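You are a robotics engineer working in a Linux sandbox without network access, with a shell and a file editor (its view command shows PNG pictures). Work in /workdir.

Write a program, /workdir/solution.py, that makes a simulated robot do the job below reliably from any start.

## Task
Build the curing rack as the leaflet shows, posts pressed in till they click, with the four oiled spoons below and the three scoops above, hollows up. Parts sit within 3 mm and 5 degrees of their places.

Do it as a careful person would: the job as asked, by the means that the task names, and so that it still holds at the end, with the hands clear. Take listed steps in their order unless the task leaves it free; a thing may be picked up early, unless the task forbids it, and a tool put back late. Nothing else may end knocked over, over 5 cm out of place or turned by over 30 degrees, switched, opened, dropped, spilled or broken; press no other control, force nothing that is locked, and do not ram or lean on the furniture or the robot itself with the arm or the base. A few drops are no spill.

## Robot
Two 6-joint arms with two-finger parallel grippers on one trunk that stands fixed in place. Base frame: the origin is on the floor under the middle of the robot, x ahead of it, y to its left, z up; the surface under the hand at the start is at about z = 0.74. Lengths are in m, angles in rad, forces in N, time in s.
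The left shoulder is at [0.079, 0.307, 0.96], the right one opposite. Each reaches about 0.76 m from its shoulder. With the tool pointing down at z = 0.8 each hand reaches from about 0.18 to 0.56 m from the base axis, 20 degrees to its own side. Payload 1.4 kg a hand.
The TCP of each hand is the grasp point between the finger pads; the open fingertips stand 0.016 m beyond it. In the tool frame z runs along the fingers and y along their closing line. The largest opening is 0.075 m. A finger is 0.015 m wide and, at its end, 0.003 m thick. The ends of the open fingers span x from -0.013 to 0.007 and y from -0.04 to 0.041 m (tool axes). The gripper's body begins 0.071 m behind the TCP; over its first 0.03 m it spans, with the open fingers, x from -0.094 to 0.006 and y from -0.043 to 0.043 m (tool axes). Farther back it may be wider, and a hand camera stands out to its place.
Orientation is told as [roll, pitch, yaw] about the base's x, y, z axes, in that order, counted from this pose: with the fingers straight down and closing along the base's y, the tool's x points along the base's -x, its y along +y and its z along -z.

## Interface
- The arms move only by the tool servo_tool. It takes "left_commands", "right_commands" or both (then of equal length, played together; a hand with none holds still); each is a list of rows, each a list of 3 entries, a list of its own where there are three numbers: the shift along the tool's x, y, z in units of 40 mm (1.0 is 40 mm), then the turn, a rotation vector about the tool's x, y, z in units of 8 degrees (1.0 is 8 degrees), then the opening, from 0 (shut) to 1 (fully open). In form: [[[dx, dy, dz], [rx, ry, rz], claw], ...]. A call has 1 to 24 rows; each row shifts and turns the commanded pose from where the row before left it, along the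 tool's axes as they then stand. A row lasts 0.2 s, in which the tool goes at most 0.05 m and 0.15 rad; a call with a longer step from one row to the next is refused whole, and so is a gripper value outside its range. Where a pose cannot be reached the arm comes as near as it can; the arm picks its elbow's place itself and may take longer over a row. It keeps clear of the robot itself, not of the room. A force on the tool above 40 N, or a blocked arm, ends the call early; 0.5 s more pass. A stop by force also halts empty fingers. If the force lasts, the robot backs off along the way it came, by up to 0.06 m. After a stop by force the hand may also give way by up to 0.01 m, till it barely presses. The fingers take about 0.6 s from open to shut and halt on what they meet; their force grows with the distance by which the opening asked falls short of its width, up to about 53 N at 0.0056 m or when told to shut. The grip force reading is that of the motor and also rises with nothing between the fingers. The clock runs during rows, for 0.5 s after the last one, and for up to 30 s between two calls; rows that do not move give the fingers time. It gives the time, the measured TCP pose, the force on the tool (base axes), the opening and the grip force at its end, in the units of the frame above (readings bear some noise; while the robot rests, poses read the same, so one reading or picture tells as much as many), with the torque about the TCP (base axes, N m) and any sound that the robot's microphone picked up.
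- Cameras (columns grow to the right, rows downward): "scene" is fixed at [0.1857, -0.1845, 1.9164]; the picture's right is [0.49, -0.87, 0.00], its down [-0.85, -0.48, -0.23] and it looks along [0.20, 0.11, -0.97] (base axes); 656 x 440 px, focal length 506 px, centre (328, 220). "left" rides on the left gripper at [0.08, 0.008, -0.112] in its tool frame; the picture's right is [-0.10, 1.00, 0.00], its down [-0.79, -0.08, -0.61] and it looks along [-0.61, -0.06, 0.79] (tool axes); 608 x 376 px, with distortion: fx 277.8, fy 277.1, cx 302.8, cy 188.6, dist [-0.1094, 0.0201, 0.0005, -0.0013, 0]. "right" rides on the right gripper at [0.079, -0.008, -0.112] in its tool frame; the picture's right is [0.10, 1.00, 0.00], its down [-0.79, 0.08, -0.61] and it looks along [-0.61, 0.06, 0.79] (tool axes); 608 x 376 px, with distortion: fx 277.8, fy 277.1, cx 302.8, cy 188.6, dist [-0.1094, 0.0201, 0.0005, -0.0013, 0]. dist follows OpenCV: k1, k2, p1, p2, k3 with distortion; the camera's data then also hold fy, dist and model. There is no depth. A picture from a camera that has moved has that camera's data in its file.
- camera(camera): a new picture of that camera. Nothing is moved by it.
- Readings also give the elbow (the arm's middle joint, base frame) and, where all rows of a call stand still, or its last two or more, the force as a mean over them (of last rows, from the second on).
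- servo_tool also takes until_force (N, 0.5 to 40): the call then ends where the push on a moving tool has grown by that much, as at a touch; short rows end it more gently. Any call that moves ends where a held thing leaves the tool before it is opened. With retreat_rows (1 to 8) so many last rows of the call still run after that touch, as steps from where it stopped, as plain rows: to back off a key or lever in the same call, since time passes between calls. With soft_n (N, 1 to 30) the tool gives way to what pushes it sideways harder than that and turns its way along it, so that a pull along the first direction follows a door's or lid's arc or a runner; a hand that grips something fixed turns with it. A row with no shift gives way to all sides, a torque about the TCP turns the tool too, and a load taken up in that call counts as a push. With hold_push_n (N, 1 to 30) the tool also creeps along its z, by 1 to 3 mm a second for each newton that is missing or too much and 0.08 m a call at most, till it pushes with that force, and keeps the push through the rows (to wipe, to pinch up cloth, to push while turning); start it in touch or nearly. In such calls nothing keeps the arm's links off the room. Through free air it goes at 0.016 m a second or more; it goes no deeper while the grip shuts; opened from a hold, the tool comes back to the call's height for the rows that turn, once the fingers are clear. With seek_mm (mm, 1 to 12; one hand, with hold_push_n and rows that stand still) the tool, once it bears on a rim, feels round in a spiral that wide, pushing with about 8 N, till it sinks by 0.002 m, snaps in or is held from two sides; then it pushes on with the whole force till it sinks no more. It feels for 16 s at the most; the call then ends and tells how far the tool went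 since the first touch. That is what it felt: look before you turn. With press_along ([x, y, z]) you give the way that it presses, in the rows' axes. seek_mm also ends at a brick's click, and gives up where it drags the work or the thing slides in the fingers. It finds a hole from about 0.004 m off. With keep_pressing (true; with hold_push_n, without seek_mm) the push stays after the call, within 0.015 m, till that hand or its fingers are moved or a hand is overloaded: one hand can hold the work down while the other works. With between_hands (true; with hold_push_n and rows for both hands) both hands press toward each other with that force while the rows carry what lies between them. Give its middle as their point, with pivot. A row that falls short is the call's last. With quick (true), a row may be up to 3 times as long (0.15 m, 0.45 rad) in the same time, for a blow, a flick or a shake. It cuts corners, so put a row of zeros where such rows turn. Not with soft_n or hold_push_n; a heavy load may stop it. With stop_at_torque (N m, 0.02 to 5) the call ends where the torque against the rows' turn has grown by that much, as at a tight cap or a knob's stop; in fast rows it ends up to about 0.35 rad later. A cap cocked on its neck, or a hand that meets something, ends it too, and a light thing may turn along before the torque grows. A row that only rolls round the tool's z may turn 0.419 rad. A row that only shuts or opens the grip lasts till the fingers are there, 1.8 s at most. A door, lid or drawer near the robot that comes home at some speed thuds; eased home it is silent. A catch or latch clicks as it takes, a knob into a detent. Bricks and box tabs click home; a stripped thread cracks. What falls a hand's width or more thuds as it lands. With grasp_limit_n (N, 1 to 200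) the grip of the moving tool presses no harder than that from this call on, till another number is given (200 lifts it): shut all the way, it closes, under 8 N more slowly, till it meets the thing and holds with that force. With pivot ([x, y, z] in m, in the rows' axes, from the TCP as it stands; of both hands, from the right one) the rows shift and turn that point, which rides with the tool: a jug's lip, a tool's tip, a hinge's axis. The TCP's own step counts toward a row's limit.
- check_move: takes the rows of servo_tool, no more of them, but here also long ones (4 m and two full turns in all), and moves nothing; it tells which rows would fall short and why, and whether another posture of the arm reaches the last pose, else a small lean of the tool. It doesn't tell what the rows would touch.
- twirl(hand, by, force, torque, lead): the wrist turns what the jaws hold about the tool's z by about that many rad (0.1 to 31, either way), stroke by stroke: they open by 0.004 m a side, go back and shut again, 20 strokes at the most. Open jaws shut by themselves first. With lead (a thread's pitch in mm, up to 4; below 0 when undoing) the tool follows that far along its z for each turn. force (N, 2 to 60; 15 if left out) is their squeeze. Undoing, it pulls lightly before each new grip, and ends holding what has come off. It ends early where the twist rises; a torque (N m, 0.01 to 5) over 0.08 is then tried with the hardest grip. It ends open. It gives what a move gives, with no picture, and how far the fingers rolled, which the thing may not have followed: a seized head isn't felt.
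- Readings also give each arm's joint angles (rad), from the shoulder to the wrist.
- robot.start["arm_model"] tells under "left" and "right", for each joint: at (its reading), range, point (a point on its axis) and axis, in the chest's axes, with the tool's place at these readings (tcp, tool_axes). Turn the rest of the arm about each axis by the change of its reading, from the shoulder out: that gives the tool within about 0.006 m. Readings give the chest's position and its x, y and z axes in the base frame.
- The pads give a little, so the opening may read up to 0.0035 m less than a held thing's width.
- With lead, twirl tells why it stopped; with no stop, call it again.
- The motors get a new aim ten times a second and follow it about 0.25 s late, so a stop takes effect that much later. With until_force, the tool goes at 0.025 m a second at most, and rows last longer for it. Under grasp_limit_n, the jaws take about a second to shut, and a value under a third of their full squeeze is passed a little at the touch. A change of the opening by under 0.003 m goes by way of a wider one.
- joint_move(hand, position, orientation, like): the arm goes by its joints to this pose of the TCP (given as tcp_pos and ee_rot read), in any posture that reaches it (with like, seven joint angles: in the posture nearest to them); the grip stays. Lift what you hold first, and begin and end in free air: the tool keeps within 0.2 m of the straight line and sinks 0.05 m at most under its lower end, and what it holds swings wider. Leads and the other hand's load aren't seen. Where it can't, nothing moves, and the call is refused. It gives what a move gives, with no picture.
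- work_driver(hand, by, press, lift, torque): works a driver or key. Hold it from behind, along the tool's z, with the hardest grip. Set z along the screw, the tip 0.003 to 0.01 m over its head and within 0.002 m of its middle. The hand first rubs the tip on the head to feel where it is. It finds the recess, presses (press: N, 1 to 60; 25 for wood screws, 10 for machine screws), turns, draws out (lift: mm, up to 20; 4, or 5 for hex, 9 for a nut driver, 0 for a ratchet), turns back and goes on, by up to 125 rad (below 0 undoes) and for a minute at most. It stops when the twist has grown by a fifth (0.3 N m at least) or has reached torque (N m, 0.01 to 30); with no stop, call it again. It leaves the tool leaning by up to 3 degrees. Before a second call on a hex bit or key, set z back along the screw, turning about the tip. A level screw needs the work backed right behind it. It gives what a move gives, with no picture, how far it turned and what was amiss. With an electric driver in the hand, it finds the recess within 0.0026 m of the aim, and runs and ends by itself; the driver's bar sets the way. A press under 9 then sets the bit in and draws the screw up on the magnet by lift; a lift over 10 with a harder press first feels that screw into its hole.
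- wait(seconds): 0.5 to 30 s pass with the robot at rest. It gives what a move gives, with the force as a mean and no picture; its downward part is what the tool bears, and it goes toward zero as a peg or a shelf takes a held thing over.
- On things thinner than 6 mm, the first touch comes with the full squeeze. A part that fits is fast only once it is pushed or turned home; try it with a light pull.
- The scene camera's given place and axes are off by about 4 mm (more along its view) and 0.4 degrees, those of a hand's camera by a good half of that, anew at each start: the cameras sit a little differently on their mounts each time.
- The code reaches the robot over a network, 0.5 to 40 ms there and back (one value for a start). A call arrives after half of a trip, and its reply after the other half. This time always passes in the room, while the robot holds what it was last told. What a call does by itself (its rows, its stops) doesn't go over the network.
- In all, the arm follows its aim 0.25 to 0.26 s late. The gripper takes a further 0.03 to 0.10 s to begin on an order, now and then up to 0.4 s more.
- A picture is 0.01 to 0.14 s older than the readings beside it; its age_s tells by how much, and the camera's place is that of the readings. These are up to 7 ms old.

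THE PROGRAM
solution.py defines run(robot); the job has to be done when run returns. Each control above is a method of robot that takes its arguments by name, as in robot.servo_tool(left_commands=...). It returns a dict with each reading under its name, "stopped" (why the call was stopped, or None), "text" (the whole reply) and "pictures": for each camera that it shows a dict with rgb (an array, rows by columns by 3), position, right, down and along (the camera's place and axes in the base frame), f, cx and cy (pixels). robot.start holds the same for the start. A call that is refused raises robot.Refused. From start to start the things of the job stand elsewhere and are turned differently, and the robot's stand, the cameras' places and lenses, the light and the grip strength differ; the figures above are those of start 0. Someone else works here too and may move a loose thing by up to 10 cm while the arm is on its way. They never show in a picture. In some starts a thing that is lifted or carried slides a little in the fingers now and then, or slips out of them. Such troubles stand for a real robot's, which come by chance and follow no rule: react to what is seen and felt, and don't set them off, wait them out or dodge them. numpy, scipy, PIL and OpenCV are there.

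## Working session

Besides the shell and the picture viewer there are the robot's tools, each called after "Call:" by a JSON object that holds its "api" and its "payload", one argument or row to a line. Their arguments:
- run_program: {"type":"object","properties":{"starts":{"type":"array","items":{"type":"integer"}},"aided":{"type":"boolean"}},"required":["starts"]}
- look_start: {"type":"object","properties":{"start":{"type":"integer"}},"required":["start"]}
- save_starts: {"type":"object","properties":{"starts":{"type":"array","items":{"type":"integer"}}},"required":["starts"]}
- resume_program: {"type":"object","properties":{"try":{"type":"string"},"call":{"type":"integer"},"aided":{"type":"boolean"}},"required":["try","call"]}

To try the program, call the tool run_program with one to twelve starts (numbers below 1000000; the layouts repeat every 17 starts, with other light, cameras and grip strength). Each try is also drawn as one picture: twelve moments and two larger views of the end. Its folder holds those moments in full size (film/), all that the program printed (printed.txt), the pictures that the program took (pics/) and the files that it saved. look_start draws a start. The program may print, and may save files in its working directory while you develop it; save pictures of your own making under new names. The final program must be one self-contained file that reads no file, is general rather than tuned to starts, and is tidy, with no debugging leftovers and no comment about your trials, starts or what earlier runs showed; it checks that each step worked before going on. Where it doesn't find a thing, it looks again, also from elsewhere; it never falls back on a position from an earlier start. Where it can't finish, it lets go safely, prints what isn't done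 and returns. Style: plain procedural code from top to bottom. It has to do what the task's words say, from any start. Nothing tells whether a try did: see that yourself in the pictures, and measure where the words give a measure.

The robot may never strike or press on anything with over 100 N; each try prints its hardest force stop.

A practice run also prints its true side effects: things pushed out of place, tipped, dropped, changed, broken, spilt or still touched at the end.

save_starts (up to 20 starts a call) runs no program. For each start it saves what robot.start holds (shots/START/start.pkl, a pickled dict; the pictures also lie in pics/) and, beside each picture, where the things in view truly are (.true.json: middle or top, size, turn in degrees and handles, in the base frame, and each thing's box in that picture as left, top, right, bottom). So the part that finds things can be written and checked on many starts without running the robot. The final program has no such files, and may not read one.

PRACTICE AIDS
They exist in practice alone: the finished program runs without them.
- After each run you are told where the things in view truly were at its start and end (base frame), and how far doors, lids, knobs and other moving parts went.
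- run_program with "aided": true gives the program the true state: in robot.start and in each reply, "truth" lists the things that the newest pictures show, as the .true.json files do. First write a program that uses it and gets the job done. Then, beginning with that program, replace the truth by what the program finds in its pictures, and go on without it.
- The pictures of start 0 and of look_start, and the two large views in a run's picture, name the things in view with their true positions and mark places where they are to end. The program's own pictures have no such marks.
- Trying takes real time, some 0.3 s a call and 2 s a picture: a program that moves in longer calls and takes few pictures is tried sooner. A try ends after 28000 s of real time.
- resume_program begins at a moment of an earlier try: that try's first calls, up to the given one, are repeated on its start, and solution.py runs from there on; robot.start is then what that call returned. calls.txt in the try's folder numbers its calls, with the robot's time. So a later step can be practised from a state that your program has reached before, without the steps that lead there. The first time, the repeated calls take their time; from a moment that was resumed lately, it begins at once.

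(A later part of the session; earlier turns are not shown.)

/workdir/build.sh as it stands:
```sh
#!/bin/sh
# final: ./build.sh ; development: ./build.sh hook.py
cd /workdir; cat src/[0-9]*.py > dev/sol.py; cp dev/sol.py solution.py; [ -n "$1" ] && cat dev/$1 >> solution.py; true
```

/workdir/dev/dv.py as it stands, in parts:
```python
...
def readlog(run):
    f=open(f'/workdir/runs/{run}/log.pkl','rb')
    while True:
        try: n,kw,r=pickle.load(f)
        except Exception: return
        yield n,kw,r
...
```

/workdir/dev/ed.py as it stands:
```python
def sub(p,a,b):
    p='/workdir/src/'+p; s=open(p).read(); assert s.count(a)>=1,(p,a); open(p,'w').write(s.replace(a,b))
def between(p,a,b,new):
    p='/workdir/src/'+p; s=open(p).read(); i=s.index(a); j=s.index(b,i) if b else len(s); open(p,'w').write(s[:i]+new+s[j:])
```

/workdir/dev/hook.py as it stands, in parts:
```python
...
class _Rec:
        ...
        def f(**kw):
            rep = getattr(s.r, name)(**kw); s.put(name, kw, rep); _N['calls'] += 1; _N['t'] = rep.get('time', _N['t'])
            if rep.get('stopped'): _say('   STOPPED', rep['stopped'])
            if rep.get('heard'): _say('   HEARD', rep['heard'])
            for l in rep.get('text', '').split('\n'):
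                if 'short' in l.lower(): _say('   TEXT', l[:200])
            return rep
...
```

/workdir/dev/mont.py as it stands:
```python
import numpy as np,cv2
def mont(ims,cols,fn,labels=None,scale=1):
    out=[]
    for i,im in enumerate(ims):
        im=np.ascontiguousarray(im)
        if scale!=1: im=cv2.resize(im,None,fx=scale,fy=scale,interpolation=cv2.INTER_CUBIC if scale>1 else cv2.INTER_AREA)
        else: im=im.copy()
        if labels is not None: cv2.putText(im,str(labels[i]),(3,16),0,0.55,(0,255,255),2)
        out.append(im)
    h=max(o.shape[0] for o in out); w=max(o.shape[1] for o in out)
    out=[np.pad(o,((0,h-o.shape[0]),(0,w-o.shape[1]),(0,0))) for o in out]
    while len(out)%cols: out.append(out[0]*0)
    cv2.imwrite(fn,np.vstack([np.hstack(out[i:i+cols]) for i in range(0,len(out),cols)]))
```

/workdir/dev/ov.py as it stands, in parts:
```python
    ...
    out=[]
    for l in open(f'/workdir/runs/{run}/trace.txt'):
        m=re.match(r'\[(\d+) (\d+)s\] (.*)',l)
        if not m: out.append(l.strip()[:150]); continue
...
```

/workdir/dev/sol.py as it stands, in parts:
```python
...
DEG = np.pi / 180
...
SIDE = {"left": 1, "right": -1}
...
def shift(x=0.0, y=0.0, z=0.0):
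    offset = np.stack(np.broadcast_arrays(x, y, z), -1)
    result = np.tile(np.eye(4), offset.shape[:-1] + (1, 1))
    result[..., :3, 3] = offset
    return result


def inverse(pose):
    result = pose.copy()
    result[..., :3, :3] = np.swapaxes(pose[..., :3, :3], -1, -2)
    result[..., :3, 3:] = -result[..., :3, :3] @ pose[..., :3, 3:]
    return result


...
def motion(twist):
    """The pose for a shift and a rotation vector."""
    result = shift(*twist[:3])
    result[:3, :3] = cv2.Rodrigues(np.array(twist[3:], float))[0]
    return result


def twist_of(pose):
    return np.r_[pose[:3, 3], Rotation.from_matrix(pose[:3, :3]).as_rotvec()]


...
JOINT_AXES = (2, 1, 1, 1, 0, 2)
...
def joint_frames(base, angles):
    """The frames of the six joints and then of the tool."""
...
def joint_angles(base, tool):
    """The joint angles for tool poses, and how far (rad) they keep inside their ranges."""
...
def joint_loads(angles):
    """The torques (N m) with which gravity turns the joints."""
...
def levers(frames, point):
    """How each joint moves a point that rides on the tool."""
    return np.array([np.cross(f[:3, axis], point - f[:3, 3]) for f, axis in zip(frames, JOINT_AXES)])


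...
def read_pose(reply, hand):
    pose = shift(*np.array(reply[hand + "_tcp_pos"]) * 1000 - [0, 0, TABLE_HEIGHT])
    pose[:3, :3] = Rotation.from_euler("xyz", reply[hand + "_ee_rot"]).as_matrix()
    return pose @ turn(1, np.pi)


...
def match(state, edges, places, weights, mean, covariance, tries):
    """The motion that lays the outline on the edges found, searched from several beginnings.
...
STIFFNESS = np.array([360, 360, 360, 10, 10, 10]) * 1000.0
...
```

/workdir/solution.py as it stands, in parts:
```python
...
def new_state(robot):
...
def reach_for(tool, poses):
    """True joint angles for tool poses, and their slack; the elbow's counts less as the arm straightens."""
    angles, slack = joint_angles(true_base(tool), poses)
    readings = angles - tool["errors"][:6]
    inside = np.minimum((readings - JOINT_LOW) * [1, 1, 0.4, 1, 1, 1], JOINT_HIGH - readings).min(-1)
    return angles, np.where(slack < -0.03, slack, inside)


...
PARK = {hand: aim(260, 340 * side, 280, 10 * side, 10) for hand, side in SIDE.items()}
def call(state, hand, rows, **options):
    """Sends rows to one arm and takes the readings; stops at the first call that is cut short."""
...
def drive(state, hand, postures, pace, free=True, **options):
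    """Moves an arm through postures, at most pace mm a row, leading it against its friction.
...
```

```bash
cd /workdir/dev && python3 - <<'EOF'
from dv import *
for i,(n,kw,r) in enumerate(readlog('010_start56')):
    if i in(262,263,264,265,266,267,268,269,270): print(i,n,r.get('stopped'),r.get('heard'),r.get('left_gripper_width'),[ (t['name'],t['centre'],t['yaw'],t['tilt']) for t in r.get('truth',[]) if t['name'] in('spoon bowl comb',)], len(r.get('truth',[])))
    if i==269: print(r['text'][:900])
    if i>270: break
EOF
grep -n -A75 '^\[256 ' ../runs/010_start56/trace.txt | cut -c1-190 | head -90
```

```text
262 servo_tool None None 0.0325 [('spoon bowl comb', [0.43, -0.045, 0.751], 0.0, 0)] 16
263 servo_tool None None 0.0325 [('spoon bowl comb', [0.43, -0.045, 0.751], 0.0, 0)] 16
264 camera None None None [('spoon bowl comb', [0.43, -0.045, 0.751], 0.0, 0)] 16
265 servo_tool None None 0.0217 [('spoon bowl comb', [0.43, -0.046, 0.751], 0.0, 0)] 16
266 servo_tool None None 0.0217 [('spoon bowl comb', [0.43, -0.045, 0.752], 0.0, 0)] 16
267 servo_tool None None 0.0217 [('spoon bowl comb', [0.43, -0.046, 0.783], 0.0, 0)] 16
268 camera None None None [('spoon bowl comb', [0.43, -0.046, 0.783], 0.0, 0)] 16
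269 servo_tool stopped in row 10 (left hand): the held thing left the tool; the commanded pose is now the measured one None 0.0 [('spoon bowl comb', [0.414, -0.073, 0.751], 1.0, 90)] 16
time: 437.7
left_tcp_pos: [0.4189, -0.0077, 0.8946]
left_ee_rot: [-0.003, -0.386, -0.363]
left_wrist_force: [2.2, -4.0, 1.1]
left_ft_torque: [0.1, 0.07, -0.07]
left_gripper_width: 0.0
left_grasp_force: 39.8
left_joint angles: [0.724, 0.635, 0.0, 1.328, 0.815, 1.7, 0.337]
left_elbow: [0.1917, 0.182, 1.1726]
right_tcp_pos: [0.264, -0.3394, 1.0195]
right_ee_rot: [0.014, -0.176, -0.15]
right_wrist_force: [-0.2, -0.7, 0.0]
right_ft_torque: [0.02, -0.01, 0.01]
right_gripper_width: 0.0749
right_grasp_force: 0.0
right_joint angles: [-0.199, -0.225, 0.0, 1.852, 1.34, 1.548, -0.049]
right_elbow: [0.0219, -0.2919, 1.2191]
left joints allow a turn about the tool's z of: [2.443, -1.571]
chest position: [-0.0, -0.0001, 0.9599]
chest axes: [[1.0, 0.0001, 0.0], [-0.0001, 1.0, 0.0001], [0.0, -0.0001, 1.0]]
stopped in row 10 (left hand): the held thing left the tool; the commanded pose is now the measured
270 servo_tool None None 0.0752 [('spoon bowl comb', [0.414, -0.073, 0.751], 1.0, 90)] 16
249:[256 414s]   look right tool [ 0.3 -0.4  0.8  0.1  0.1 -0.2] post [-0.1  0.   0.  -0.  -0.1 -0. ] post [ 0. -0. -0. -0.  0.  0.] post [-0. -0.  0.  0. -0. -0.] post [-0.  -0.   0.   0.1 
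250:[256 414s] STEP post True [0.7 0.8] [0.6 0.8] [0.5 0.5] [0.4 0.4]
251:[256 414s] PLAN spoon bowl comb [ 0. 39. 18.] left at [381.5 -45.2  18.7] tilt 20 pinch [-40.   0.   9.] w 22.0 cost 5.8 direct 
252-[258 420s]   travel right [ 260. -340.  280.] True err [-2.1 -0.1  0.3]
253-[260 426s]   travel left [381.5 -45.2  52.3] True err [ 0.5 -1.3 -0.7]
254-[261 426s]   look left tool [ 0.1 -0.8 -0.8  0.1 -0.   0.1] spoon bowl comb [ 0.  0. -0. -0. -0. -0.]
255-[262 427s]     slide [381.5 -45.1  47.3] err [-0.7  0.6 -1.5] [-0.4  0.5  0.4] F [-6.1  7.1  2.2]
256-[263 429s]     slide [381.5 -45.1  18.7] err [ 0.7 -0.2 -1.1] [-0.1  0.1 -0. ] F [-0.3  0.7  2.7]
257-[264 429s]   look left tool [ 0.2 -0.6 -0.4  0.1  0.   0.1] spoon bowl comb [-0.1  0.  -0.  -0.  -0.  -0. ]
258-[265 431s]     claw 0 -> 21.7
259-[266 432s]     slide [382.  -45.9  20.6] err [-0.2  0.7 -1.5] [-0.1  0.2 -0. ] F [-6.1  6.1  1.4]
260-[267 434s]     slide [382.  -45.9  51.8] err [ 0.9  0.4 -0.6] [ 0.1 -0.1 -0.2] F [ 2.4 -3.  -3.5]
261-[268 434s]   look left tool [ 1.6  0.2  0.9 -0.1  0.2  0.1] spoon bowl comb [ 0.   0.1 -0.1 -0.1  0.   0.2]
262-[268 434s]  pick True
263-[269 438s]    STOPPED stopped in row 10 (left hand): the held thing left the tool; the commanded pose is now the measured one
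264-[269 438s]   travel left [476.1 171.3 137.2] False err [ -65.1 -172.8   12.7]
265-[269 438s]  put False spoon bowl comb board [ 0. 39. 18.] off [185.3  72.5] 
266-[269 438s]   FORGET spoon bowl comb [450.8 -14.6 132.6]
267-[271 444s]   travel left [425.   0. 190.] True err [ 0.7 -2.   1.1]
268-[272 444s]   look left tool [ 0.2 -0.4 -0.8  0.2  0.   0. ]
269-[274 451s]   travel left [470.  70. 130.] True err [ 1.5  0.2 -0.2]
270-[275 451s]   look left tool [-0.2 -0.2  0.1 -0.   0.1  0. ]
271-[277 456s]   travel left [335.   0. 190.] True err [ 0.5 -0.5 -0.2]
272-[278 456s]   look left tool [-0.2 -0.  -0.2  0.  -0.   0.1]
273-[278 456s] IDENTIFY 3 ['spoon bowl comb'] -> []
274-[278 456s] PLAN spoon bowl comb [ 0. 39. 18.] left at [442.8 -73.1  18.5] tilt 20 pinch [40.  0.  9.] w 22.0 cost 2.7 direct 
275-[280 462s]   travel left [442.8 -73.1  52. ] True err [ 0.3 -1.1  1.7]
276-[281 462s]   look left tool [-0.4 -0.8 -0.9  0.2 -0.1  0.1] spoon bowl comb [ 0.2  0.1  0.  -0.  -0.   0.1]
277-[282 464s]     slide [443. -73.  47.] err [ 1.4  0.7 -2.2] [-0.3  0.5  0.1] F [-7.4  7.9  1.4]
278-[283 466s]     slide [443.  -73.   18.5] err [-3.8  4.7 -1.1] [-0.7  0.9  0.3] F [ 5.  -6.4  8.3]
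279-[284 466s]   look left tool [-0.7  0.4 -0.2 -0.  -0.  -0.1] spoon bowl comb [-0.  0. -0. -0.  0.  0.]
280-[285 468s]     slide [439.7 -67.9  20.9] err [-1.3  3.7 -1. ] [-0.6  0.4 -0.1] F [-1.6  1.9 -2.7]
281-[286 470s]     slide [439.7 -67.9  52.1] err [-1.1  2.7 -1. ] [-0.5  0.3 -0.1] F [ 3.5 -4.1 -3. ]
282-[286 470s]  pick False
283-[286 470s] PLAN spoon bowl comb [ 0. 39. 18.] left at [443.  -72.9  18.5] tilt 20 pinch [40.  0.  9.] w 22.0 cost 4.5 direct 
284-[288 473s]   travel left [443.  -72.9  52.1] True err [-0.3  1.9 -5. ]
285-[289 473s]   look left tool [ 1.3 -0.3  1.  -0.   0.1  0. ] spoon bowl comb [-0.   0.1  0.  -0.   0.   0. ]
286-[290 475s]     slide [443.  -72.9  47.1] err [ 0.1 -0.1 -0.5] [-0.   0.1 -0.2] F [-3.3  2.4  1.8]
287-[291 477s]     slide [443.  -72.9  18.5] err [ 1.3 -0.8 -1.7] [ 0.1 -0.2 -0.3] F [-0.7  0.5  3. ]
288-[292 477s]   look left tool [-0.9 -0.7 -1.2  0.1 -0.2  0. ] spoon bowl comb [ 0.  0. -0. -0.  0. -0.]
289-[293 479s]     slide [443.  -72.9  18.5] err [ 1.5 -1.7  0.2] [ 0.4 -0.4 -0.2] F [ 7.6 -9.   0.1]
290-[294 480s]     slide [443.  -72.9  18.5] err [ 1.5 -1.3  0.2] [ 0.7 -0.8 -0.3] F [ 9.4 -8.6  0.4]
291-[295 481s]     slide [443.  -72.9  18.5] err [-0.6  0.9  0.6] [ 0.4 -0.3 -0.2] F [ 9.6 -9.5 -2.9]
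292-[296 482s]     claw 0 -> 20.9
293-[297 484s]     slide [441.  -71.5  23.1] err [-0.8  0.6  0. ] [-0.1  0.2  0.1] F [-0.2  0.5 -5.2]
294-[298 486s]     slide [441.  -71.5  54.3] err [-1.3  1.2 -0.7] [-0.2  0.2  0.1] F [ 3.5 -3.9 -4.1]
295-[299 486s]   look left tool [ 0.9  0.8  1.6 -0.2  0.2  0. ] spoon bowl comb [0. 0. 0. 0. 0. 0.]
296-[299 486s]  pick True
297-[301 493s]   travel left [475.2  94.  139.5] True err [-1.6  0.8 -5. ]
298-[302 493s]   look left tool [-0.3  0.1 -0.3 -0.1  0.1 -0. ] spoon bowl comb [0. 0. 0. 0. 0. 0.] board [ 0.  0. -0. -0. -0.  0.]
299-[303 495s]     slide [475.2  93.9 129.4] err [-1.  -0.8 -3. ] [ 0.9  0.3 -0.4] F [-8.6  4.1 -1.3]
300-[304 496s]     slide [475.2  93.9 129.4] err [ 2.  -0.4  0. ] [ 0.4 -0.  -0.2] F [-2.4  1.1 -3. ]
301-[305 498s]     slide [475.2  93.9 129.4] err [-1.1  0.3 -0.9] [ 0.8  0.2 -0.4] F [10.4 -4.4 -1. ]
302-[306 499s]     slide [475.2  93.9 129.4] err [ 2.1 -0.6 -0.5] [ 0.6  0.1 -0.3] F [-9.7  3.5 -1.6]
303-[307 499s]   look left tool [-0.3 -0.2 -0.2 -0.   0.   0. ] spoon bowl comb [0. 0. 0. 0. 0. 0.] board [ 0.  0. -0. -0. -0.  0.]
304-[308 501s]     slide [475.3  93.9 129.4] err [-0.7  0.8 -3.2] [ 0.5  0.1 -0.2] F [ 0.8 -1.5 -3.4]
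305-[309 502s]     slide [475.3  93.9 129.4] err [ 2.8 -1.7  2.6] [-0.5 -0.5  0.3] F [ 3.2 -1.2 -1.7]
306-[310 504s]     slide [475.3  93.9 129.4] err [-0.3  0.9 -0.3] [-0.1 -0.2  0.1] F [ 8.  -3.8 -0.4]
307-[311 504s]   look left tool [-0.1 -0.6  0.9  0.1  0.1  0. ] spoon bowl comb [0. 0. 0. 0. 0. 0.] board [-0. -0.  0. -0. -0.  0.]
308-[311 504s]  line_up True
309-[312 507s]     slide [475.3  94.  111.4] err [ 0.8 -0.7  7.3] [ 1.1 -0.1 -0.3] F [-4.   0.9 12.4]
310-[313 507s]   look left tool [-1.4  0.4 -2.4 -0.3 -0.   0.1] spoon bowl comb [0. 0. 0. 0. 0. 0.] board [ 0. -0.  0. -0. -0.  0.]
311-[313 507s]    feel 83.5 of 87 [ 1.3  1.5 83.2 -0.7 -0.2 -0.1]
312-[314 509s]     slide [475.3  93.9 137.4] err [-0.5 -0.1 -0.2] [ 0.2 -0.3  0.1] F [11.1 -3.9 -0.9]
313-[315 509s]   look left tool [ 0.8  0.3  0.3 -0.   0.1 -0.1] spoon bowl comb [0. 0. 0. 0. 0. 0.] board [ 0. -0.  0.  0. -0. -0.]
314-[316 512s]     slide [475.3  93.9 129.5] err [ 0.3 -0.1 -0.7] [-0.1 -0.4  0.1] F [ 2.7 -0.5  0.8]
315-[317 512s]   look left tool [-0.1  0.3 -0.9 -0.1 -0.  -0. ] spoon bowl comb [0. 0. 0. 0. 0. 0.] board [ 0. -0. -0. -0. -0.  0.]
316-[317 512s]  line_up True
317-[318 515s]     slide [475.2  93.9 111.4] err [ 1.5 -1.5  8.2] [ 0.9  0.1 -0.2] F [ 1.8 -1.4 14.7]
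318-[319 515s]   look left tool [-0.6  0.8 -2.6 -0.3 -0.1  0. ] spoon bowl comb [0. 0. 0. 0. 0. 0.] board [ 0. -0. -0. -0. -0.  0.]
319-[319 515s]    feel 83.4 of 87 [ 1.4  2.1 83.3 -0.7 -0.  -0.1]
320-[320 518s]     slide [475.2  93.9 137.4] err [ 2.  -0.9  2.1] [-0.4 -0.3  0.2] F [10.3 -3.6 -0.5]
321-[321 518s]   look left tool [ 0.6  0.2  0.3 -0.   0.1 -0. ] spoon bowl comb [0. 0. 0. 0. 0. 0.] board [ 0.  -0.1  0.   0.  -0.  -0. ]
322-[322 520s]     slide [474.1  94.1 129.5] err [ 0.8 -0.1  0.3] [-0.4 -0.1  0.3] F [10.3 -4.2 -1.6]
323-[323 521s]     slide [474.1  94.1 129.5] err [-0.6  0.9  0.6] [-0.3 -0.1  0.2] F [ 9.7 -3.6 -0.1]
324-[324 522s]     slide [474.1  94.1 129.5] err [-1.   0.3 -1.2] [-0.2 -0.1  0.3] F [ 5.8 -2.4  1.3]
325-[325 524s]     slide [474.1  94.1 129.5] err [ 2.9 -2.2  4.1] [-1.  -0.4  0.6] F [ 1.  -1.7 -2.8]
326-[326 524s]   look left tool [ 1.2  0.5 -0.5 -0.1  0.1 -0.2] spoon bowl comb [0. 0. 0. 0. 0. 0.] board [ 0.1 -0.   0.  -0.  -0.   0. ]
```

```bash
cd /workdir/dev && cat > tr.py <<'EOF'
import sys,re
from dv import *
run,a,b=sys.argv[1],int(sys.argv[2]),int(sys.argv[3]); names=sys.argv[4:]
T={}
if names:
  for i,(n,kw,r) in enumerate(readlog(run)):
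    if i>b: break
    if i>=a: T[i]=' '.join(f"<{t['centre'][0]*1000:.0f} {t['centre'][1]*1000:.0f} {t['centre'][2]*1000-740:.0f} y{t['yaw']:.0f} t{t['tilt']}>" for nm in names for t in r.get('truth',[]) if t['name']==nm)
last=None
for l in open(f'/workdir/runs/{run}/trace.txt'):
    m=re.match(r'\[(\d+) (\d+)s\] (.*)',l)
    if m and a<=int(m[1])<=b:
        s=re.sub(r'\s+',' ',m[3]).replace('[ ','[').replace(' ]',']').replace('-0. ','0 ').replace('. ',' ').replace('-0.]','0]').replace('.]',']').replace('[0 0 0 0 0 0]','0')
        t=T.get(int(m[1]),''); print(m[1],s[:170],t if t!=last else ''); last=t
EOF
python3 tr.py 010_start55 553 604 'scoop bowl comb' 'drip board'; cat lk.py
```

```text
553  look right tool [-0.5 0.2 0.1 -0.1 -0.1 -0.1] spacer 0 spacer 0 spacer [0 0.1 0 0 0 0.1] spacer [-0.2 -0.2 -0.1 0 0.3 0] <450 -412 11 y1 t0> <493 -38 9 y95 t0>
553 STEP spacer True [1.6 0.9] [1.1 1.1] [1.9 1.2] [1.9 1.1] 
553 PLAN scoop bowl comb [0 39 66] right at [446.6 -417.7 18] tilt 12 pinch [0 0 9] w 22.0 cost 2.6 direct  
555  travel right [446.6 -417.7 52.2] True err [0.5 0.5 0.1] 
556  look right tool [-0.3 0.4 0.7 -0.1 0 0] scoop bowl comb [0 -0.1 0 0 0 0] 
557  slide [446.6 -417.8 47.2] err [2.7 -1.6 -1.5] [-0.2 -0.2 0.2] F [-10.5 3.5 0.8] 
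558  slide [446.6 -417.8 18] err [-1.2 0.7 -1.1] [-0.2 0.4 -0.1] F [-7.2 2.5 2.3] 
559  look right tool [-0.4 -0.7 -1 0 -0.2 0.2] scoop bowl comb [0.1 0.1 0 0 0 0] 
560  claw 0 -> 21.6 <450 -412 11 y1 t1> <493 -38 9 y95 t0>
561  slide [446.3 -417.2 20.7] err [-0.5 0.2 0.3] [0.1 0 -0.1] F [-1.3 0.5 -2.6] <449 -412 13 y1 t1> <493 -38 9 y95 t0>
562  slide [446.3 -417.2 51.9] err [0.8 0.5 -1.1] [0.2 0.3 -0.3] F [1.4 -0.4 -4.5] <450 -412 43 y1 t1> <493 -38 9 y95 t0>
563  look right tool [0.4 -0.9 0.9 0 0.1 0.2] scoop bowl comb [0 0 -0.1 0.1 -0.1 0] 
563  pick True 
565  travel right [528.5 -42.4 136.7] True err [0 0.5 2.3] <531 -33 133 y-84 t1> <493 -38 9 y95 t0>
566  look right tool [0.1 -0.5 0.3 0.1 0 0] scoop bowl comb [0.1 0 -0.1 0.1 -0.3 0] board [0.1 0.1 0 0.1 0 -0.1] 
567  slide [528.6 -42.5 126.8] err [0.4 0.9 1.3] [-0.2 -0.2 -0.1] F [0.6 0.1 -2.8] <531 -33 121 y-84 t0> <493 -38 9 y95 t0>
568  slide [528.6 -42.5 126.8] err [2.8 2.1 3.2] [-0.8 0 -0.2] F [0.5 0.3 1] <534 -32 124 y-85 t1> <493 -38 9 y95 t0>
569  slide [528.6 -42.5 126.8] err [-3.6 -1.2 -4.4] [0.7 -0.4 0.2] F [14.3 5.8 -0.4] <527 -35 115 y-85 t1> <493 -38 9 y95 t0>
570  slide [528.6 -42.5 126.8] err [1.2 -0.2 2.2] [-0.5 -0.1 0] F [-7 -1.4 -2.2] <533 -34 123 y-85 t1> <493 -38 9 y95 t0>
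571  look right tool [0.1 -0.2 0.5 0.1 0 0] scoop bowl comb [0 0 -0.1 0 -0.1 0] board [0.1 0 0 0 0 0] 
572  slide [528.5 -42.6 127] err [-1.9 -0.1 -3] [0.2 -0.4 0.1] F [10.6 2.7 -0.5] <530 -35 117 y-85 t0> <493 -38 9 y95 t0>
573  slide [528.5 -42.6 127] err [4.1 1.1 11.6] [-1.4 0 -0.2] F [-9.5 -2.1 -2.5] <535 -33 133 y-85 t2> <493 -38 9 y95 t0>
574  slide [528.5 -42.6 127] err [-2.3 0.1 -6.7] [0.7 -0.5 0.2] F [-10.7 -3.9 -1.7] <530 -35 115 y-85 t0> <493 -38 9 y95 t0>
575  slide [528.5 -42.6 127] err [-1.2 -0.4 2.5] [-0.1 -0.4 0.3] F [-0.7 -0.2 -3.3] <530 -35 123 y-85 t0> <493 -38 9 y95 t0>
576  look right tool [-0.5 -0.4 0.5 0.1 -0.1 0] scoop bowl comb [0 0 -0.1 0 0 0] board [-0.1 0 0 0 0 0] 
577  slide [528.6 -42.7 127.1] err [0.9 1.9 4.2] [-0.7 -0.3 -0.2] F [-8.8 -3.5 -2] <534 -33 126 y-85 t1> <493 -38 9 y95 t0>
578  slide [528.6 -42.7 127.1] err [1.2 0.2 1.2] [-0.3 -0.4 0.1] F [-13.1 -3.6 -2.6] <533 -34 123 y-85 t1> <493 -38 9 y95 t0>
579  slide [528.6 -42.7 127.1] err [-1.2 0.7 -0.5] [0.2 -0.5 0.1] F [9.3 3.2 -0.1] <531 -34 121 y-85 t0> <493 -38 9 y95 t0>
580  slide [528.6 -42.7 127.1] err [-1.1 -0.6 -3.3] [0.4 -0.6 0.2] F [3.7 1.3 1.7] <531 -35 118 y-85 t0> <493 -38 9 y95 t0>
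581  look right tool [0.1 0.1 -0.4 0 0 0] scoop bowl comb [0 0 -0.1 0 -0.1 0] board 0 
582  slide [528.6 -42.7 127.1] err [0.8 1.3 2.5] [-0.3 -0.4 0] F [12.2 4.3 -0.2] <533 -34 123 y-85 t1> <493 -38 9 y95 t0>
583  slide [528.6 -42.7 127.1] err [-3.3 -1.2 -6.4] [0.9 -0.8 0.4] F [11.7 5 2.9] <528 -36 114 y-85 t1> <493 -38 9 y95 t0>
584  slide [528.6 -42.7 127.1] err [3.6 2.3 8.5] [-1.2 -0.2 -0.1] F [-5.4 -2.4 -2.9] <536 -33 129 y-85 t1> <493 -38 9 y95 t0>
585  slide [528.6 -42.7 127.1] err [-1.6 -1.5 -5] [0.5 -0.8 0.4] F [0 2 1.3] <530 -35 116 y-85 t0> <493 -38 9 y95 t0>
585  line_up True 
586  slide [528.6 -42.7 109.1] err [-1.3 -0.1 4] [1.1 -0.8 0.4] F [-5.6 -2.7 4] <531 -35 108 y-85 t4> <493 -38 9 y95 t0>
587  look right tool [-0.2 -0.1 -1 0 0 0.1] scoop bowl comb [0.1 0 -0.1 0 -0.3 0.1] board 0 
587  feel 32.8 of 39 [0.7 -1.4 30.2 -1.1 -1.1 -0.2] 
587  engage True 
588  slide [528.6 -42.7 84.2] err [0.4 7 17.3] [-0.6 2.8 -0.3] F [4.7 1.4 13.5] <532 -27 96 y-85 t9> <493 -38 9 y95 t0>
589  look right tool [0.1 0.4 -2.8 0 0.5 0.4] scoop bowl comb [2.8 0.1 -1.9 0.2 -12.4 0.2] board [0 0.1 0 0 0 0] 
589  feel 37.6 of 39 [-4.6 1.6 18.2 0.7 -9.1 -0.2] 
590  slide [528.9 -35.7 104.5] err [1 0.9 2.2] [-0.2 0.2 -0.3] F [2.4 1.1 -3] <533 -27 97 y-84 t9> <493 -38 9 y95 t0>
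591  slide [528.9 -35.7 156.2] err [3 -6.1 -7.7] [-0.4 -2.3 0.1] F [-13.7 -4.5 -8.6] <534 -34 139 y-85 t12> <497 -44 30 y92 t12>
591  put False scoop bowl comb board [0 39 66] off [62.3 11.9]  
594  travel right [306 -96.1 33.6] False err [-14.7 4.5 14.1] <293 -87 47 y72 t15> <347 -284 9 y161 t0>
594  put False scoop bowl comb table [305 -100 0] off [32.4 3.9]  
596  travel right [306 -96.1 33.6] False err [-6 -7.7 9.5] <302 -99 47 y75 t15> <365 -295 9 y162 t0>
596  put False scoop bowl comb table [305 -100 0] off [25.9 3.1]  
598  STOPPED stopped in row 5 (right hand): the force on the tool passed its limit at 42 N (the readings are from after the stop); the commanded pose is now the measured one <302 -99 47 y74 t15> <365 -296 9 y162 t0>
598  travel right [306 -96.1 33.6] False err [-6.5 -5.8 16.3] 
598  put False scoop bowl comb table [305 -100 0] off [31.8 2.8]  
600  travel right [306 -96.1 33.6] False err [-7.4 -7.5 12.3] <302 -100 47 y74 t15> <365 -296 9 y162 t0>
600  put False scoop bowl comb table [305 -100 0] off [28.8 3.3]  
602  travel right [306 -96.1 33.6] False err [-7 -7.3 9.7] 
602  put False scoop bowl comb table [305 -100 0] off [26.2 3.2]  
603  STOPPED stopped in row 22 (right hand): the force on the tool passed its limit at 49 N (the readings are from after the stop); the commanded pose is now the measured one <422 -322 87 y-22 t19> <401 -326 9 y141 t0>
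603  HEARD pop 
603  travel right [383.6 -372 33.6] False err [35 41.1 52.4] 
603  put False scoop bowl comb table [380 -370 0] off [87.5 19.1]  
604  STOPPED stopped in row 7 (right hand): the force on the tool passed its limit at 53 N (the readings are from after the stop); the commanded pose is now the measured one <412 -331 84 y-24 t17> <395 -332 9 y138 t0>
604  travel right [383.6 -372 33.6] False err [24.8 32.6 50.7] 
604  put False scoop bowl comb table [380 -370 0] off [78.1 17.2]  
import sys,cv2; from mont import mont
run=sys.argv[1]; ns=sys.argv[2:]
ims=[cv2.imread(f'../runs/{run}/lk/{n}.jpg') for n in ns]
mont(ims,2 if len(ns)<5 else 3,'../v/a.png',ns,1 if len(ns)<5 else .66)
```

```bash
cd /workdir/dev && cat > jl.py <<'EOF'
from dv import *
def joints(run,upto=1e9):
    out=[]
    for i,(n,kw,r) in enumerate(readlog(run)):
        if i>upto: break
        if n=='start':
            chest=np.array(r['chest position'])*1000-[0,0,740]; base={h:shift(*chest+[60,300*s,0]) for h,s in SIDE.items()}; cmd={h:read_pose(r,h) for h in SIDE}; q={h:joint_angles(base[h],cmd[h])[0] for h in SIDE}
        elif n=='servo_tool':
            for h in SIDE:
                rows=kw.get(h+'_commands')
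                if rows:
                    c0=joint_angles(base[h],cmd[h])[0]; path=[]
                    for d,w,c in rows: cmd[h]=cmd[h]@motion(np.r_[np.array(d)*40,np.array(w)*8*DEG]); path.append(cmd[h])
                    P=read_pose(r,h); q1=joint_angles(base[h],P)[0]
                    out.append(dict(n=i,hand=h,c0=c0,c1=joint_angles(base[h],cmd[h])[0],q0=q[h],q1=q1,rows=len(rows),w=r[h+'_gripper_width']*1000,claw=rows[-1][2],F=np.array(r[h+'_wrist_force']),stopped=bool(r['stopped']),t=r['time'],path=joint_angles(base[h],np.array(path))[0],z=P[2,3]))
                    if r['stopped']: cmd[h]=P
            for h in SIDE: q[h]=joint_angles(base[h],read_pose(r,h))[0]
    return out
if __name__=='__main__':
    a,b=int(sys.argv[2]),int(sys.argv[3])
    for o in joints(sys.argv[1],b):
        if o['n']>=a: print(o['n'],o['rows'],'dc',(o['c1']-o['c0'])/DEG,'dq',(o['q1']-o['q0'])/DEG,'lag',(o['c1']-o['q1'])/DEG)
    print(joint_loads(o['q1']),o['q1'])
EOF
python3 jl.py 010_start55 564 586
```

```text
564 23 dc [ 34.92  -0.24 -22.57   5.45 -16.19 120.97] dq [ 34.67  -0.8  -22.74   5.59 -15.35 119.88] lag [ 0.11 -1.16  1.78 -0.46 -0.51  0.54]
565 5 dc [-0.26  2.29 -0.59  0.56 -0.05  0.14] dq [-0.18  2.06 -0.45  0.56 -0.03  0.27] lag [ 0.02 -0.93  1.64 -0.46 -0.53  0.4 ]
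567 6 dc [-0.06 -1.16  3.53 -3.67  0.01 -0.  ] dq [-0.04 -0.06  2.58 -2.51 -0.12  0.07] lag [-0.   -2.03  2.59 -1.62 -0.41  0.33]
568 4 dc [-0.03  0.4   0.12  0.04  0.01 -0.  ] dq [ 0.02  0.05 -0.46 -0.25 -0.06  0.06] lag [-0.05 -1.68  3.17 -1.32 -0.34  0.27]
569 4 dc [-0.07 -0.33  0.86  0.1   0.01 -0.  ] dq [-0.08 -0.83  3.23 -0.83 -0.01 -0.05] lag [-0.04 -1.18  0.8  -0.39 -0.32  0.32]
570 4 dc [-0.01  0.08 -0.89 -0.02  0.01 -0.  ] dq [-0.07  0.16 -1.72  0.35  0.04  0.04] lag [ 0.02 -1.26  1.63 -0.76 -0.35  0.28]
572 4 dc [0.13 0.15 0.17 0.04 0.01 0.  ] dq [ 0.09 -0.27  1.54 -0.62 -0.06  0.1 ] lag [ 0.06 -0.84  0.26 -0.11 -0.28  0.17]
573 6 dc [-0.14 -1.08 -0.25 -0.02  0.   -0.  ] dq [-0.09  0.11 -3.35  1.54  0.05 -0.08] lag [ 0.01 -2.03  3.35 -1.67 -0.33  0.26]
574 8 dc [0.14 1.78 0.74 0.04 0.   0.  ] dq [ 0.14  0.85  2.3  -0.88 -0.03  0.12] lag [ 0.01 -1.09  1.79 -0.76 -0.29  0.14]
575 6 dc [-0.12 -1.45 -0.11 -0.02  0.01 -0.  ] dq [-0.08 -1.19  0.28  0.09  0.05  0.11] lag [-0.03 -1.36  1.4  -0.86 -0.34  0.03]
577 4 dc [ 0.15  0.8  -0.68  0.01  0.01  0.  ] dq [ 0.17  0.32 -1.1  -0.02  0.04 -0.04] lag [-0.05 -0.88  1.81 -0.83 -0.37  0.07]
578 4 dc [-0.11  0.15  0.27  0.05  0.   -0.  ] dq [-0.2   0.68 -0.64  0.47 -0.08 -0.04] lag [ 0.05 -1.41  2.72 -1.25 -0.28  0.11]
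579 4 dc [ 0.11 -0.31  0.25  0.05  0.01  0.  ] dq [ 0.14 -0.05  0.44  0.12 -0.02  0.02] lag [ 0.02 -1.67  2.53 -1.32 -0.25  0.09]
580 4 dc [-0.15  0.73 -0.41  0.    0.01 -0.  ] dq [-0.12  0.12  0.36 -0.28  0.06 -0.05] lag [-0.01 -1.06  1.76 -1.04 -0.31  0.14]
582 5 dc [ 0.11 -0.97 -0.09 -0.    0.01  0.  ] dq [ 0.09 -0.02 -1.11  0.43 -0.04 -0.03] lag [ 0.01 -2.02  2.78 -1.47 -0.26  0.17]
583 6 dc [-0.12  1.05  0.21  0.05  0.01 -0.  ] dq [-0.09 -0.21  2.32 -0.81 -0.01  0.12] lag [-0.01 -0.76  0.67 -0.6  -0.25  0.06]
584 7 dc [ 0.02 -1.29 -0.56 -0.09  0.01 -0.  ] dq [ 0.12  0.01 -3.22  0.98  0.09  0.01] lag [-0.11 -2.06  3.33 -1.67 -0.32  0.05]
585 7 dc [-0.05  1.33  0.94  0.06  0.01 -0.  ] dq [-0.18  0.08  2.75 -0.91  0.   -0.06] lag [ 0.02 -0.81  1.52 -0.7  -0.32  0.11]
586 7 dc [ 0.14  2.26 -1.74 -0.    0.01 -0.  ] dq [ 0.1   1.65 -1.18  0.15 -0.11 -0.05] lag [ 0.07 -0.2   0.95 -0.85 -0.2   0.15]
[ 0.   12.82  5.15  0.07  0.12 -0.  ] [ 0.36  1.14  0.63  1.33 -0.23  1.85]
```

```bash
cd /workdir/dev && python3 - <<'EOF'
from jl import *
J={o['n']:o for o in joints('010_start55',590)}
base=shift(60,-300,220)
for i,(n,kw,r) in enumerate(readlog('010_start55')):
    if 564<=i<=586 and n=='servo_tool':
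        o=J[i]; C0=joint_frames(base,o['c0'])[-1]; C=joint_frames(base,o['c1'])[-1]; P=joint_frames(base,o['q1'])[-1]; P0=joint_frames(base,o['q0'])[-1]
        print(i,'dC',(C-C0)[:3,3].round(1),'dP',(P-P0)[:3,3].round(1),'lag',(C-P)[:3,3].round(1),twist_of(inverse(P)@C)[3:]/DEG,(np.array(r['right_joint angles'])[[1,3,4]]/DEG).round(1),(o['q1'][1:4]/DEG).round(1),round(o['t']-J.get(i-1,J.get(i-2))['t'],1),[l for l in r['text'].split('\n') if ':' not in l or 'reach' in l])
    if i>586: break
EOF
```

```text
564 dC [ 80.9 383.  103.7] dP [ 81.8 380.  107.9] lag [-3.3  1.1  2.6] [0.31 0.46 0.47] [61.7 33.5 78.6] [61.8 33.4 78.7] 6.0 []
565 dC [ -1.4  -3.1 -17.9] dP [ -2.   -2.5 -16.6] lag [-2.7  0.6  1.3] [0.38 0.45 0.44] [63.8 33.  79.2] [63.9 32.9 79.2] 1.5 []
567 dC [ 3.6  0.8 -5. ] dP [  1.    0.3 -10.6] lag [-0.1  1.   7. ] [-0.88  0.68  0.09] [63.6 35.9 76.5] [63.8 35.5 76.7] 2.5 []
568 dC [-1.  -0.7 -4.3] dP [2.3 1.2 2. ] lag [-3.4 -0.9  0.7] [0.24 0.28 0.36] [63.6 35.5 76.2] [63.8 35.1 76.5] 1.4 []
569 dC [-2.5 -1.6 -1.3] dP [-6.4 -3.2 -7.8] lag [0.5 0.7 7.3] [-0.64  0.52  0.18] [63.  38.3 75.7] [63.  38.3 75.7] 1.3 []
570 dC [3.1 1.  3.7] dP [4.8 1.  6.7] lag [-1.2  0.7  4.2] [-0.26  0.44  0.17] [63.1 36.8 75.9] [63.2 36.6 76. ] 1.3 []
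572 dC [-1.5  0.7 -2.2] dP [-3.  -0.1 -4.7] lag [0.3 1.5 6.7] [-0.55  0.46 -0.05] [62.8 38.4 75.2] [62.9 38.1 75.4] 2.1 []
573 dC [ 3.  -0.3 11. ] dP [ 5.8  1.2 14.6] lag [-2.5  0.   3.1] [-0.23  0.41  0.16] [62.7 35.3 76.6] [63.  34.8 76.9] 1.7 []
574 dC [ -5.8  -0.8 -19.6] dP [ -6.3  -0.9 -18.4] lag [-2.   0.1  1.8] [0.03 0.3  0.12] [64.  36.7 76.3] [63.9 37.1 76. ] 2.2 []
575 dC [ 3.1 -0.1 13.6] dP [ 1.  -0.6  9.2] lag [0.1 0.7 6.2] [-0.68  0.55 -0.12] [62.7 37.2 76.2] [62.7 37.3 76.1] 1.7 []
577 dC [ 0.5  1.7 -3.8] dP [2.5 2.6 2.4] lag [-1.9 -0.2 -0. ] [0.18 0.33 0.15] [62.9 36.4 76. ] [63.  36.2 76.1] 2.1 []
578 dC [-0.8 -1.4 -2.7] dP [ 0.3 -1.7 -3.1] lag [-3.   0.1  0.4] [0.14 0.26 0.08] [63.5 35.9 76.4] [63.7 35.6 76.6] 1.3 []
579 dC [-1.1  0.7  1.6] dP [-2.5  0.5 -1.7] lag [-1.6  0.2  3.7] [-0.36  0.37 -0.03] [63.6 36.  76.8] [63.6 36.1 76.7] 1.3 []
580 dC [ 1.  -1.1 -4.6] dP [ 0.2 -1.3 -2.8] lag [-0.8  0.4  1.9] [-0.23  0.39  0.07] [63.7 36.5 76.4] [63.7 36.4 76.4] 1.3 []
582 dC [1.2 1.5 9.1] dP [1.7 1.7 5.4] lag [-1.4  0.3  5.6] [-0.58  0.44  0.  ] [63.5 35.7 76.7] [63.7 35.3 76.9] 2.3 []
583 dC [ -1.8  -1.9 -10.5] dP [-4.1 -2.5 -9. ] lag [0.9 0.9 4.1] [-0.58  0.42 -0.09] [63.4 37.8 76. ] [63.5 37.6 76. ] 1.7 []
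584 dC [ 3.9  1.7 14.4] dP [ 6.8  3.5 15. ] lag [-2.  -0.9  3.5] [-0.31  0.42  0.06] [63.3 34.7 76.8] [63.5 34.4 77. ] 2.0 []
585 dC [ -5.1  -2.4 -16.6] dP [ -5.2  -3.8 -13.7] lag [-1.8  0.4  0.6] [0.11 0.3  0.09] [63.6 37.1 76.2] [63.6 37.2 76.1] 1.9 []
586 dC [  1.8   2.1 -11.8] dP [ 0.3  1.4 -9. ] lag [-0.3  1.1 -2.2] [-0.01  0.21  0.06] [65.2 36.  76.2] [65.2 36.  76.3] 1.9 []
```

```bash
cd /workdir/dev && python3 - <<'EOF'
from jl import *
import pickle
A=[]
for run in ['010_start52','010_start54','010_start60','010_start61','010_start55']:
    J=joints(run,600 if '55' in run else 1e9); [o.update(run=run) for o in J]; A+=J
pickle.dump(A,open('J.pkl','wb'))
for run in ['010_start52','010_start55']:
  for h in SIDE:
    J=[o for o in A if o['run']==run and o['hand']==h and abs(o['F']).max()<15]
    e=np.array([o['q1'][2] for o in J]); L=np.array([o['c1']-o['q1'] for o in J])/DEG
    for lo,hi in((.4,.7),(.7,.9),(.9,1.2),(1.2,1.6),(1.6,2),(2,3.1)):
        m=(e>lo)&(e<=hi)
        if m.sum()>3: print(run[-2:],h,lo,m.sum(),'mean',L[m].mean(0),'sd',L[m].std(0))
EOF
```

```text
52 left 0.9 40 mean [-0.08 -0.09  0.25 -0.21  0.18  0.12] sd [0.11 0.33 0.56 0.56 0.46 0.38]
52 left 1.2 99 mean [-0.04  0.   -0.06 -0.23 -0.27 -0.31] sd [0.13 0.39 0.42 0.43 0.39 0.43]
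52 left 1.6 17 mean [ 0.11 -0.1   0.02 -0.08  0.    0.1 ] sd [0.14 0.29 0.34 0.37 0.37 0.57]
52 left 2 50 mean [-0.09  0.04 -0.01 -0.24  0.08 -0.11] sd [0.14 0.35 0.29 0.45 0.42 0.38]
52 right 0.7 41 mean [-0.01 -0.21  0.51  0.28 -0.16  0.3 ] sd [0.06 0.53 0.72 2.14 0.46 0.23]
52 right 0.9 110 mean [-0.03 -0.43  0.95 -0.53 -0.14 -0.01] sd [0.08 0.55 0.82 1.12 0.4  0.43]
52 right 1.2 55 mean [-0.01 -0.18  0.5  -0.4   0.19  0.31] sd [0.17 0.38 0.52 0.51 0.39 0.52]
52 right 1.6 44 mean [-0.09 -0.27  0.44 -0.35 -0.01 -0.05] sd [0.26 0.32 0.38 0.53 0.39 0.6 ]
52 right 2 53 mean [-0.13 -0.03  0.12 -0.34  0.01 -0.26] sd [0.23 0.32 0.41 0.59 0.39 0.44]
55 left 0.7 5 mean [ 0.04 -0.04 -0.02  0.   -0.17 -0.18] sd [0.15 0.3  0.51 0.48 0.32 0.38]
55 left 0.9 55 mean [ 0.04  0.04 -0.3   0.22 -0.08 -0.  ] sd [0.1  0.46 0.49 0.37 0.28 0.37]
55 left 1.2 22 mean [ 0.09 -0.2   0.04  0.04 -0.06  0.11] sd [0.07 0.29 0.22 0.4  0.22 0.47]
55 left 1.6 9 mean [ 0.17 -0.03 -0.11  0.21  0.05  0.15] sd [0.24 0.22 0.25 0.32 0.41 0.56]
55 left 2 32 mean [ 0.06 -0.25 -0.06  0.05  0.1   0.22] sd [0.12 0.26 0.21 0.52 0.31 0.24]
55 right 0.4 42 mean [ 0.06 -0.83  1.43 -0.61 -0.21  0.23] sd [0.07 0.75 1.17 0.68 0.45 0.19]
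55 right 0.7 42 mean [-0.01 -0.62  0.98 -0.38 -0.24 -0.24] sd [0.11 0.51 0.71 0.99 0.5  0.33]
55 right 0.9 113 mean [-0.06 -0.56  0.88 -0.45  0.08 -0.14] sd [0.08 0.47 0.57 0.63 0.4  0.36]
55 right 1.2 64 mean [-0.05 -0.39  0.67 -0.73  0.32 -0.17] sd [0.13 0.56 0.44 2.42 0.88 1.08]
55 right 1.6 25 mean [-0.14 -0.29  0.16  0.01  0.15 -0.53] sd [0.29 0.34 0.48 0.49 0.36 0.54]
55 right 2 14 mean [-0.16 -0.36  0.64 -0.92  0.22 -0.72] sd [0.18 0.32 0.27 0.58 0.18 0.23]
```

```bash
cd /workdir/dev && python3 - <<'EOF'
from ed import *
s=open('jl.py').read()
s=s.replace("stopped=bool","M=np.array(r[h+'_ft_torque']),stopped=bool")
s=s.replace("if __name__","""def torques(o):
    fr=joint_frames(np.eye(4),o['q1']); return levers(fr,fr[-1][:3,3])@o['F']/1000+np.array([f[:3,a] for f,a in zip(fr,JOINT_AXES)])@o['M']
if __name__""")
open('jl.py','w').write(s)
EOF
python3 - <<'EOF'
from jl import *
J=joints('010_start55',590)
for o in J:
    if 564<=o['n']<=586:
        t=torques(o); lag=-t/(STIFFNESS/1000); E=twist_of(inverse(joint_frames(np.eye(4),o['c1'])[-1])@joint_frames(np.eye(4),o['q1']+lag)[-1])
        print(o['n'],'tau',t,'lag',lag/DEG,'IKerr',E[:3],E[3:]/DEG)
EOF
```

```text
564 tau [ 0.03 -0.35 -0.36 -0.27  0.01  0.  ] lag [-0.    0.06  0.06  1.58 -0.05 -0.  ] IKerr [-4.02 -3.24  3.23] [ 1.28 -0.85 -0.08]
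565 tau [ 1.5   2.25  3.33  3.18  0.09 -0.67] lag [ -0.24  -0.36  -0.53 -18.24  -0.51   3.86] IKerr [ 23.13  74.13 -22.26] [-18.01   5.71  -0.86]
567 tau [-0.07  1.45  0.72  0.    0.28 -0.  ] lag [ 0.01 -0.23 -0.11 -0.01 -1.61  0.01] IKerr [ 2.71 -0.6   2.81] [ 0.99  0.97 -0.16]
568 tau [ 0.07 -0.61 -0.44 -0.2  -0.08 -0.04] lag [-0.01  0.1   0.07  1.13  0.47  0.25] IKerr [-2.7  -0.61  2.5 ] [ 0.83 -1.08  0.2 ]
569 tau [-0.96 -1.23 -3.18 -3.44  0.13  0.57] lag [ 0.15  0.2   0.51 19.73 -0.74 -3.29] IKerr [-19.41 -80.35  -1.2 ] [20.09 -4.72  1.28]
570 tau [ 1.21  1.71  2.04  1.61 -0.01 -0.35] lag [-0.19 -0.27 -0.32 -9.21  0.07  2.03] IKerr [ 8.8  39.34 -5.36] [-8.94  2.25 -0.21]
572 tau [-1.47 -0.73 -2.15 -2.41  0.36  0.42] lag [ 0.23  0.12  0.34 13.82 -2.05 -2.39] IKerr [-10.36 -57.94   2.53] [14.5  -2.03  1.01]
573 tau [ 1.53  1.97  2.53  2.16 -0.05 -0.46] lag [ -0.24  -0.31  -0.4  -12.38   0.27   2.63] IKerr [ 12.87  53.33 -10.25] [-12.1    3.09  -0.3 ]
574 tau [ 0.98  1.92  2.84  2.56  0.13 -0.49] lag [ -0.16  -0.31  -0.45 -14.66  -0.76   2.8 ] IKerr [ 19.87  59.7  -15.23] [-14.15   4.89  -0.84]
575 tau [ 0.14  1.78  1.1   0.28  0.28 -0.08] lag [-0.02 -0.28 -0.17 -1.59 -1.59  0.44] IKerr [4.99 5.95 1.  ] [-0.79  1.53  0.1 ]
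577 tau [ 0.7   1.81  2.47  2.16  0.15 -0.42] lag [ -0.11  -0.29  -0.39 -12.37  -0.84   2.41] IKerr [ 18.22  50.71 -13.74] [-12.07   4.23  -0.73]
578 tau [ 1.82  2.49  3.46  3.07  0.01 -0.66] lag [ -0.29  -0.4   -0.55 -17.59  -0.05   3.8 ] IKerr [ 21.33  73.33 -22.2 ] [-17.38   5.3   -0.32]
579 tau [-0.9  -0.81 -1.99 -2.19  0.16  0.36] lag [ 0.14  0.13  0.32 12.53 -0.92 -2.08] IKerr [-11.4  -49.88   1.82] [12.81 -2.76  0.92]
580 tau [-0.35 -1.19 -1.25 -0.88 -0.04  0.16] lag [ 0.06  0.19  0.2   5.06  0.25 -0.94] IKerr [ -7.63 -20.2    4.37] [ 5.29 -2.05  0.17]
582 tau [-1.21 -1.04 -2.6  -2.92  0.16  0.56] lag [ 0.19  0.17  0.41 16.71 -0.9  -3.19] IKerr [-15.39 -67.21   0.29] [17.11 -3.76  0.77]
583 tau [-0.7  -2.56 -3.38 -2.79  0.08  0.52] lag [ 0.11  0.41  0.54 16.   -0.47 -2.96] IKerr [-17.5  -66.95   1.91] [16.67 -4.12  1.02]
584 tau [ 0.34  1.96  1.97  1.4   0.23 -0.29] lag [-0.05 -0.31 -0.31 -7.99 -1.31  1.68] IKerr [14.08 33.54 -5.59] [-7.33  3.27 -0.4 ]
585 tau [ 0.93 -0.73 -0.51 -0.19 -0.32  0.01] lag [-0.15  0.12  0.08  1.08  1.84 -0.08] IKerr [-8.81 -0.84  2.92] [ 0.56 -2.41  0.25]
586 tau [ 0.25 -1.26  0.38  1.46  0.16 -0.28] lag [-0.04  0.2  -0.06 -8.36 -0.94  1.62] IKerr [11.21 31.77 -5.83] [-7.37  2.99 -0.37]
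```

```bash
cd /workdir && cat > dev/exp1.py <<'EOF'


def _run(robot):
    state = new_state(robot); hand = 'right'; T = state['tools'][hand]
    drive(state, hand, [reach_for(T, PARK[hand])[0]], 45)
    for q in ([0.2, 0.85, 0.65, 1.4, 0, 0], [0.2, 0.45, 1.3, 1.3, 0, 0]):
        q = np.array(q); drive(state, hand, [q], 30)
        def step(d=(0, 0, 0), w=(0, 0, 0), n=1):
            R = read_pose(state['reply'], hand)[:3, :3]
            call(state, hand, [[list(R.T @ np.array(d) / 40 / n), list(R.T @ np.array(w) / 8 / n), 1.0]] * n)
        out = np.array([np.cos(.2), np.sin(.2), 0]); side = np.array([-out[1], out[0], 0]); up = np.array([0, 0, 1.])
        for _ in range(4): step()
        for s in (-1, 1):
            for _ in range(12): step(d=.3 * s * out)
        for s in (-1, 1):
            for _ in range(12): step(w=.08 * s * side)
        for s in (-1, 1):
            for _ in range(14): step(d=.8 * s * up)
        for s in (-1, 1, -1, 1):
            step(d=8 * s * up); step(); step(d=8 * s * up, n=4); step()
EOF
./build.sh hook.py && cat dev/exp1.py >> solution.py
```

```text
(no output)
```

Call:
{"api": "run_program", "payload": {
  "starts": [1],
  "aided": true
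}}

```text
start 1: the program ran to its end; ended at 151 s after 195 calls; force stops 0; side effects: none; picture: runs/011_start1/film.png
truly, at the start (base frame, m): drip board middle [0.446, 0.019, 0.749], turned 89.0 degrees; spacer middle [0.248, 0.139, 0.753], turned 26.0 degrees; spacer middle [0.301, 0.068, 0.753], turned -133.0 degrees; spacer middle [0.279, -0.064, 0.753], turned -4.0 degrees; spacer middle [0.306, 0.008, 0.753], turned 15.0 degrees; spoon handle comb middle [0.452, -0.328, 0.751], turned -8.0 degrees; spoon bowl comb middle [0.351, -0.183, 0.751], turned -4.0 degrees; oiled spoon middle [0.317, 0.484, 0.755], turned -162.0 degrees; oiled spoon middle [0.304, 0.372, 0.76], turned 2.0 degrees; oiled spoon middle [0.311, 0.302, 0.76], turned -3.0 degrees; oiled spoon middle [0.307, 0.233, 0.76], turned -3.0 degrees; scoop handle comb middle [0.356, -0.247, 0.751], turned 4.0 degrees; scoop bowl comb middle [0.39, -0.511, 0.751], turned -10.0 degrees; oiled scoop middle [0.559, 0.486, 0.75], turned -78.0 degrees; oiled scoop middle [0.593, 0.342, 0.75], turned -89.0 degrees; oiled scoop middle [0.487, 0.225, 0.764], turned -1.0 degrees
truly, at the end (base frame, m): drip board middle [0.446, 0.019, 0.749], turned 89.0 degrees; spacer middle [0.248, 0.139, 0.753], turned 26.0 degrees; spacer middle [0.301, 0.068, 0.753], turned -133.0 degrees; spacer middle [0.279, -0.064, 0.753], turned -4.0 degrees; spacer middle [0.306, 0.008, 0.753], turned 15.0 degrees; spoon handle comb middle [0.452, -0.328, 0.751], turned -8.0 degrees; spoon bowl comb middle [0.351, -0.183, 0.751], turned -4.0 degrees; oiled spoon middle [0.317, 0.484, 0.755], turned -162.0 degrees; oiled spoon middle [0.304, 0.372, 0.76], turned 2.0 degrees; oiled spoon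 middle [0.311, 0.302, 0.76], turned -3.0 degrees; oiled spoon middle [0.307, 0.233, 0.76], turned -3.0 degrees; scoop handle comb middle [0.356, -0.247, 0.751], turned 4.0 degrees; scoop bowl comb middle [0.39, -0.511, 0.751], turned -10.0 degrees; oiled scoop middle [0.559, 0.486, 0.75], turned -78.0 degrees; oiled scoop middle [0.593, 0.342, 0.75], turned -89.0 degrees; oiled scoop middle [0.487, 0.225, 0.764], turned -1.0 degrees
cpu 4 calls 195 looks 0
```

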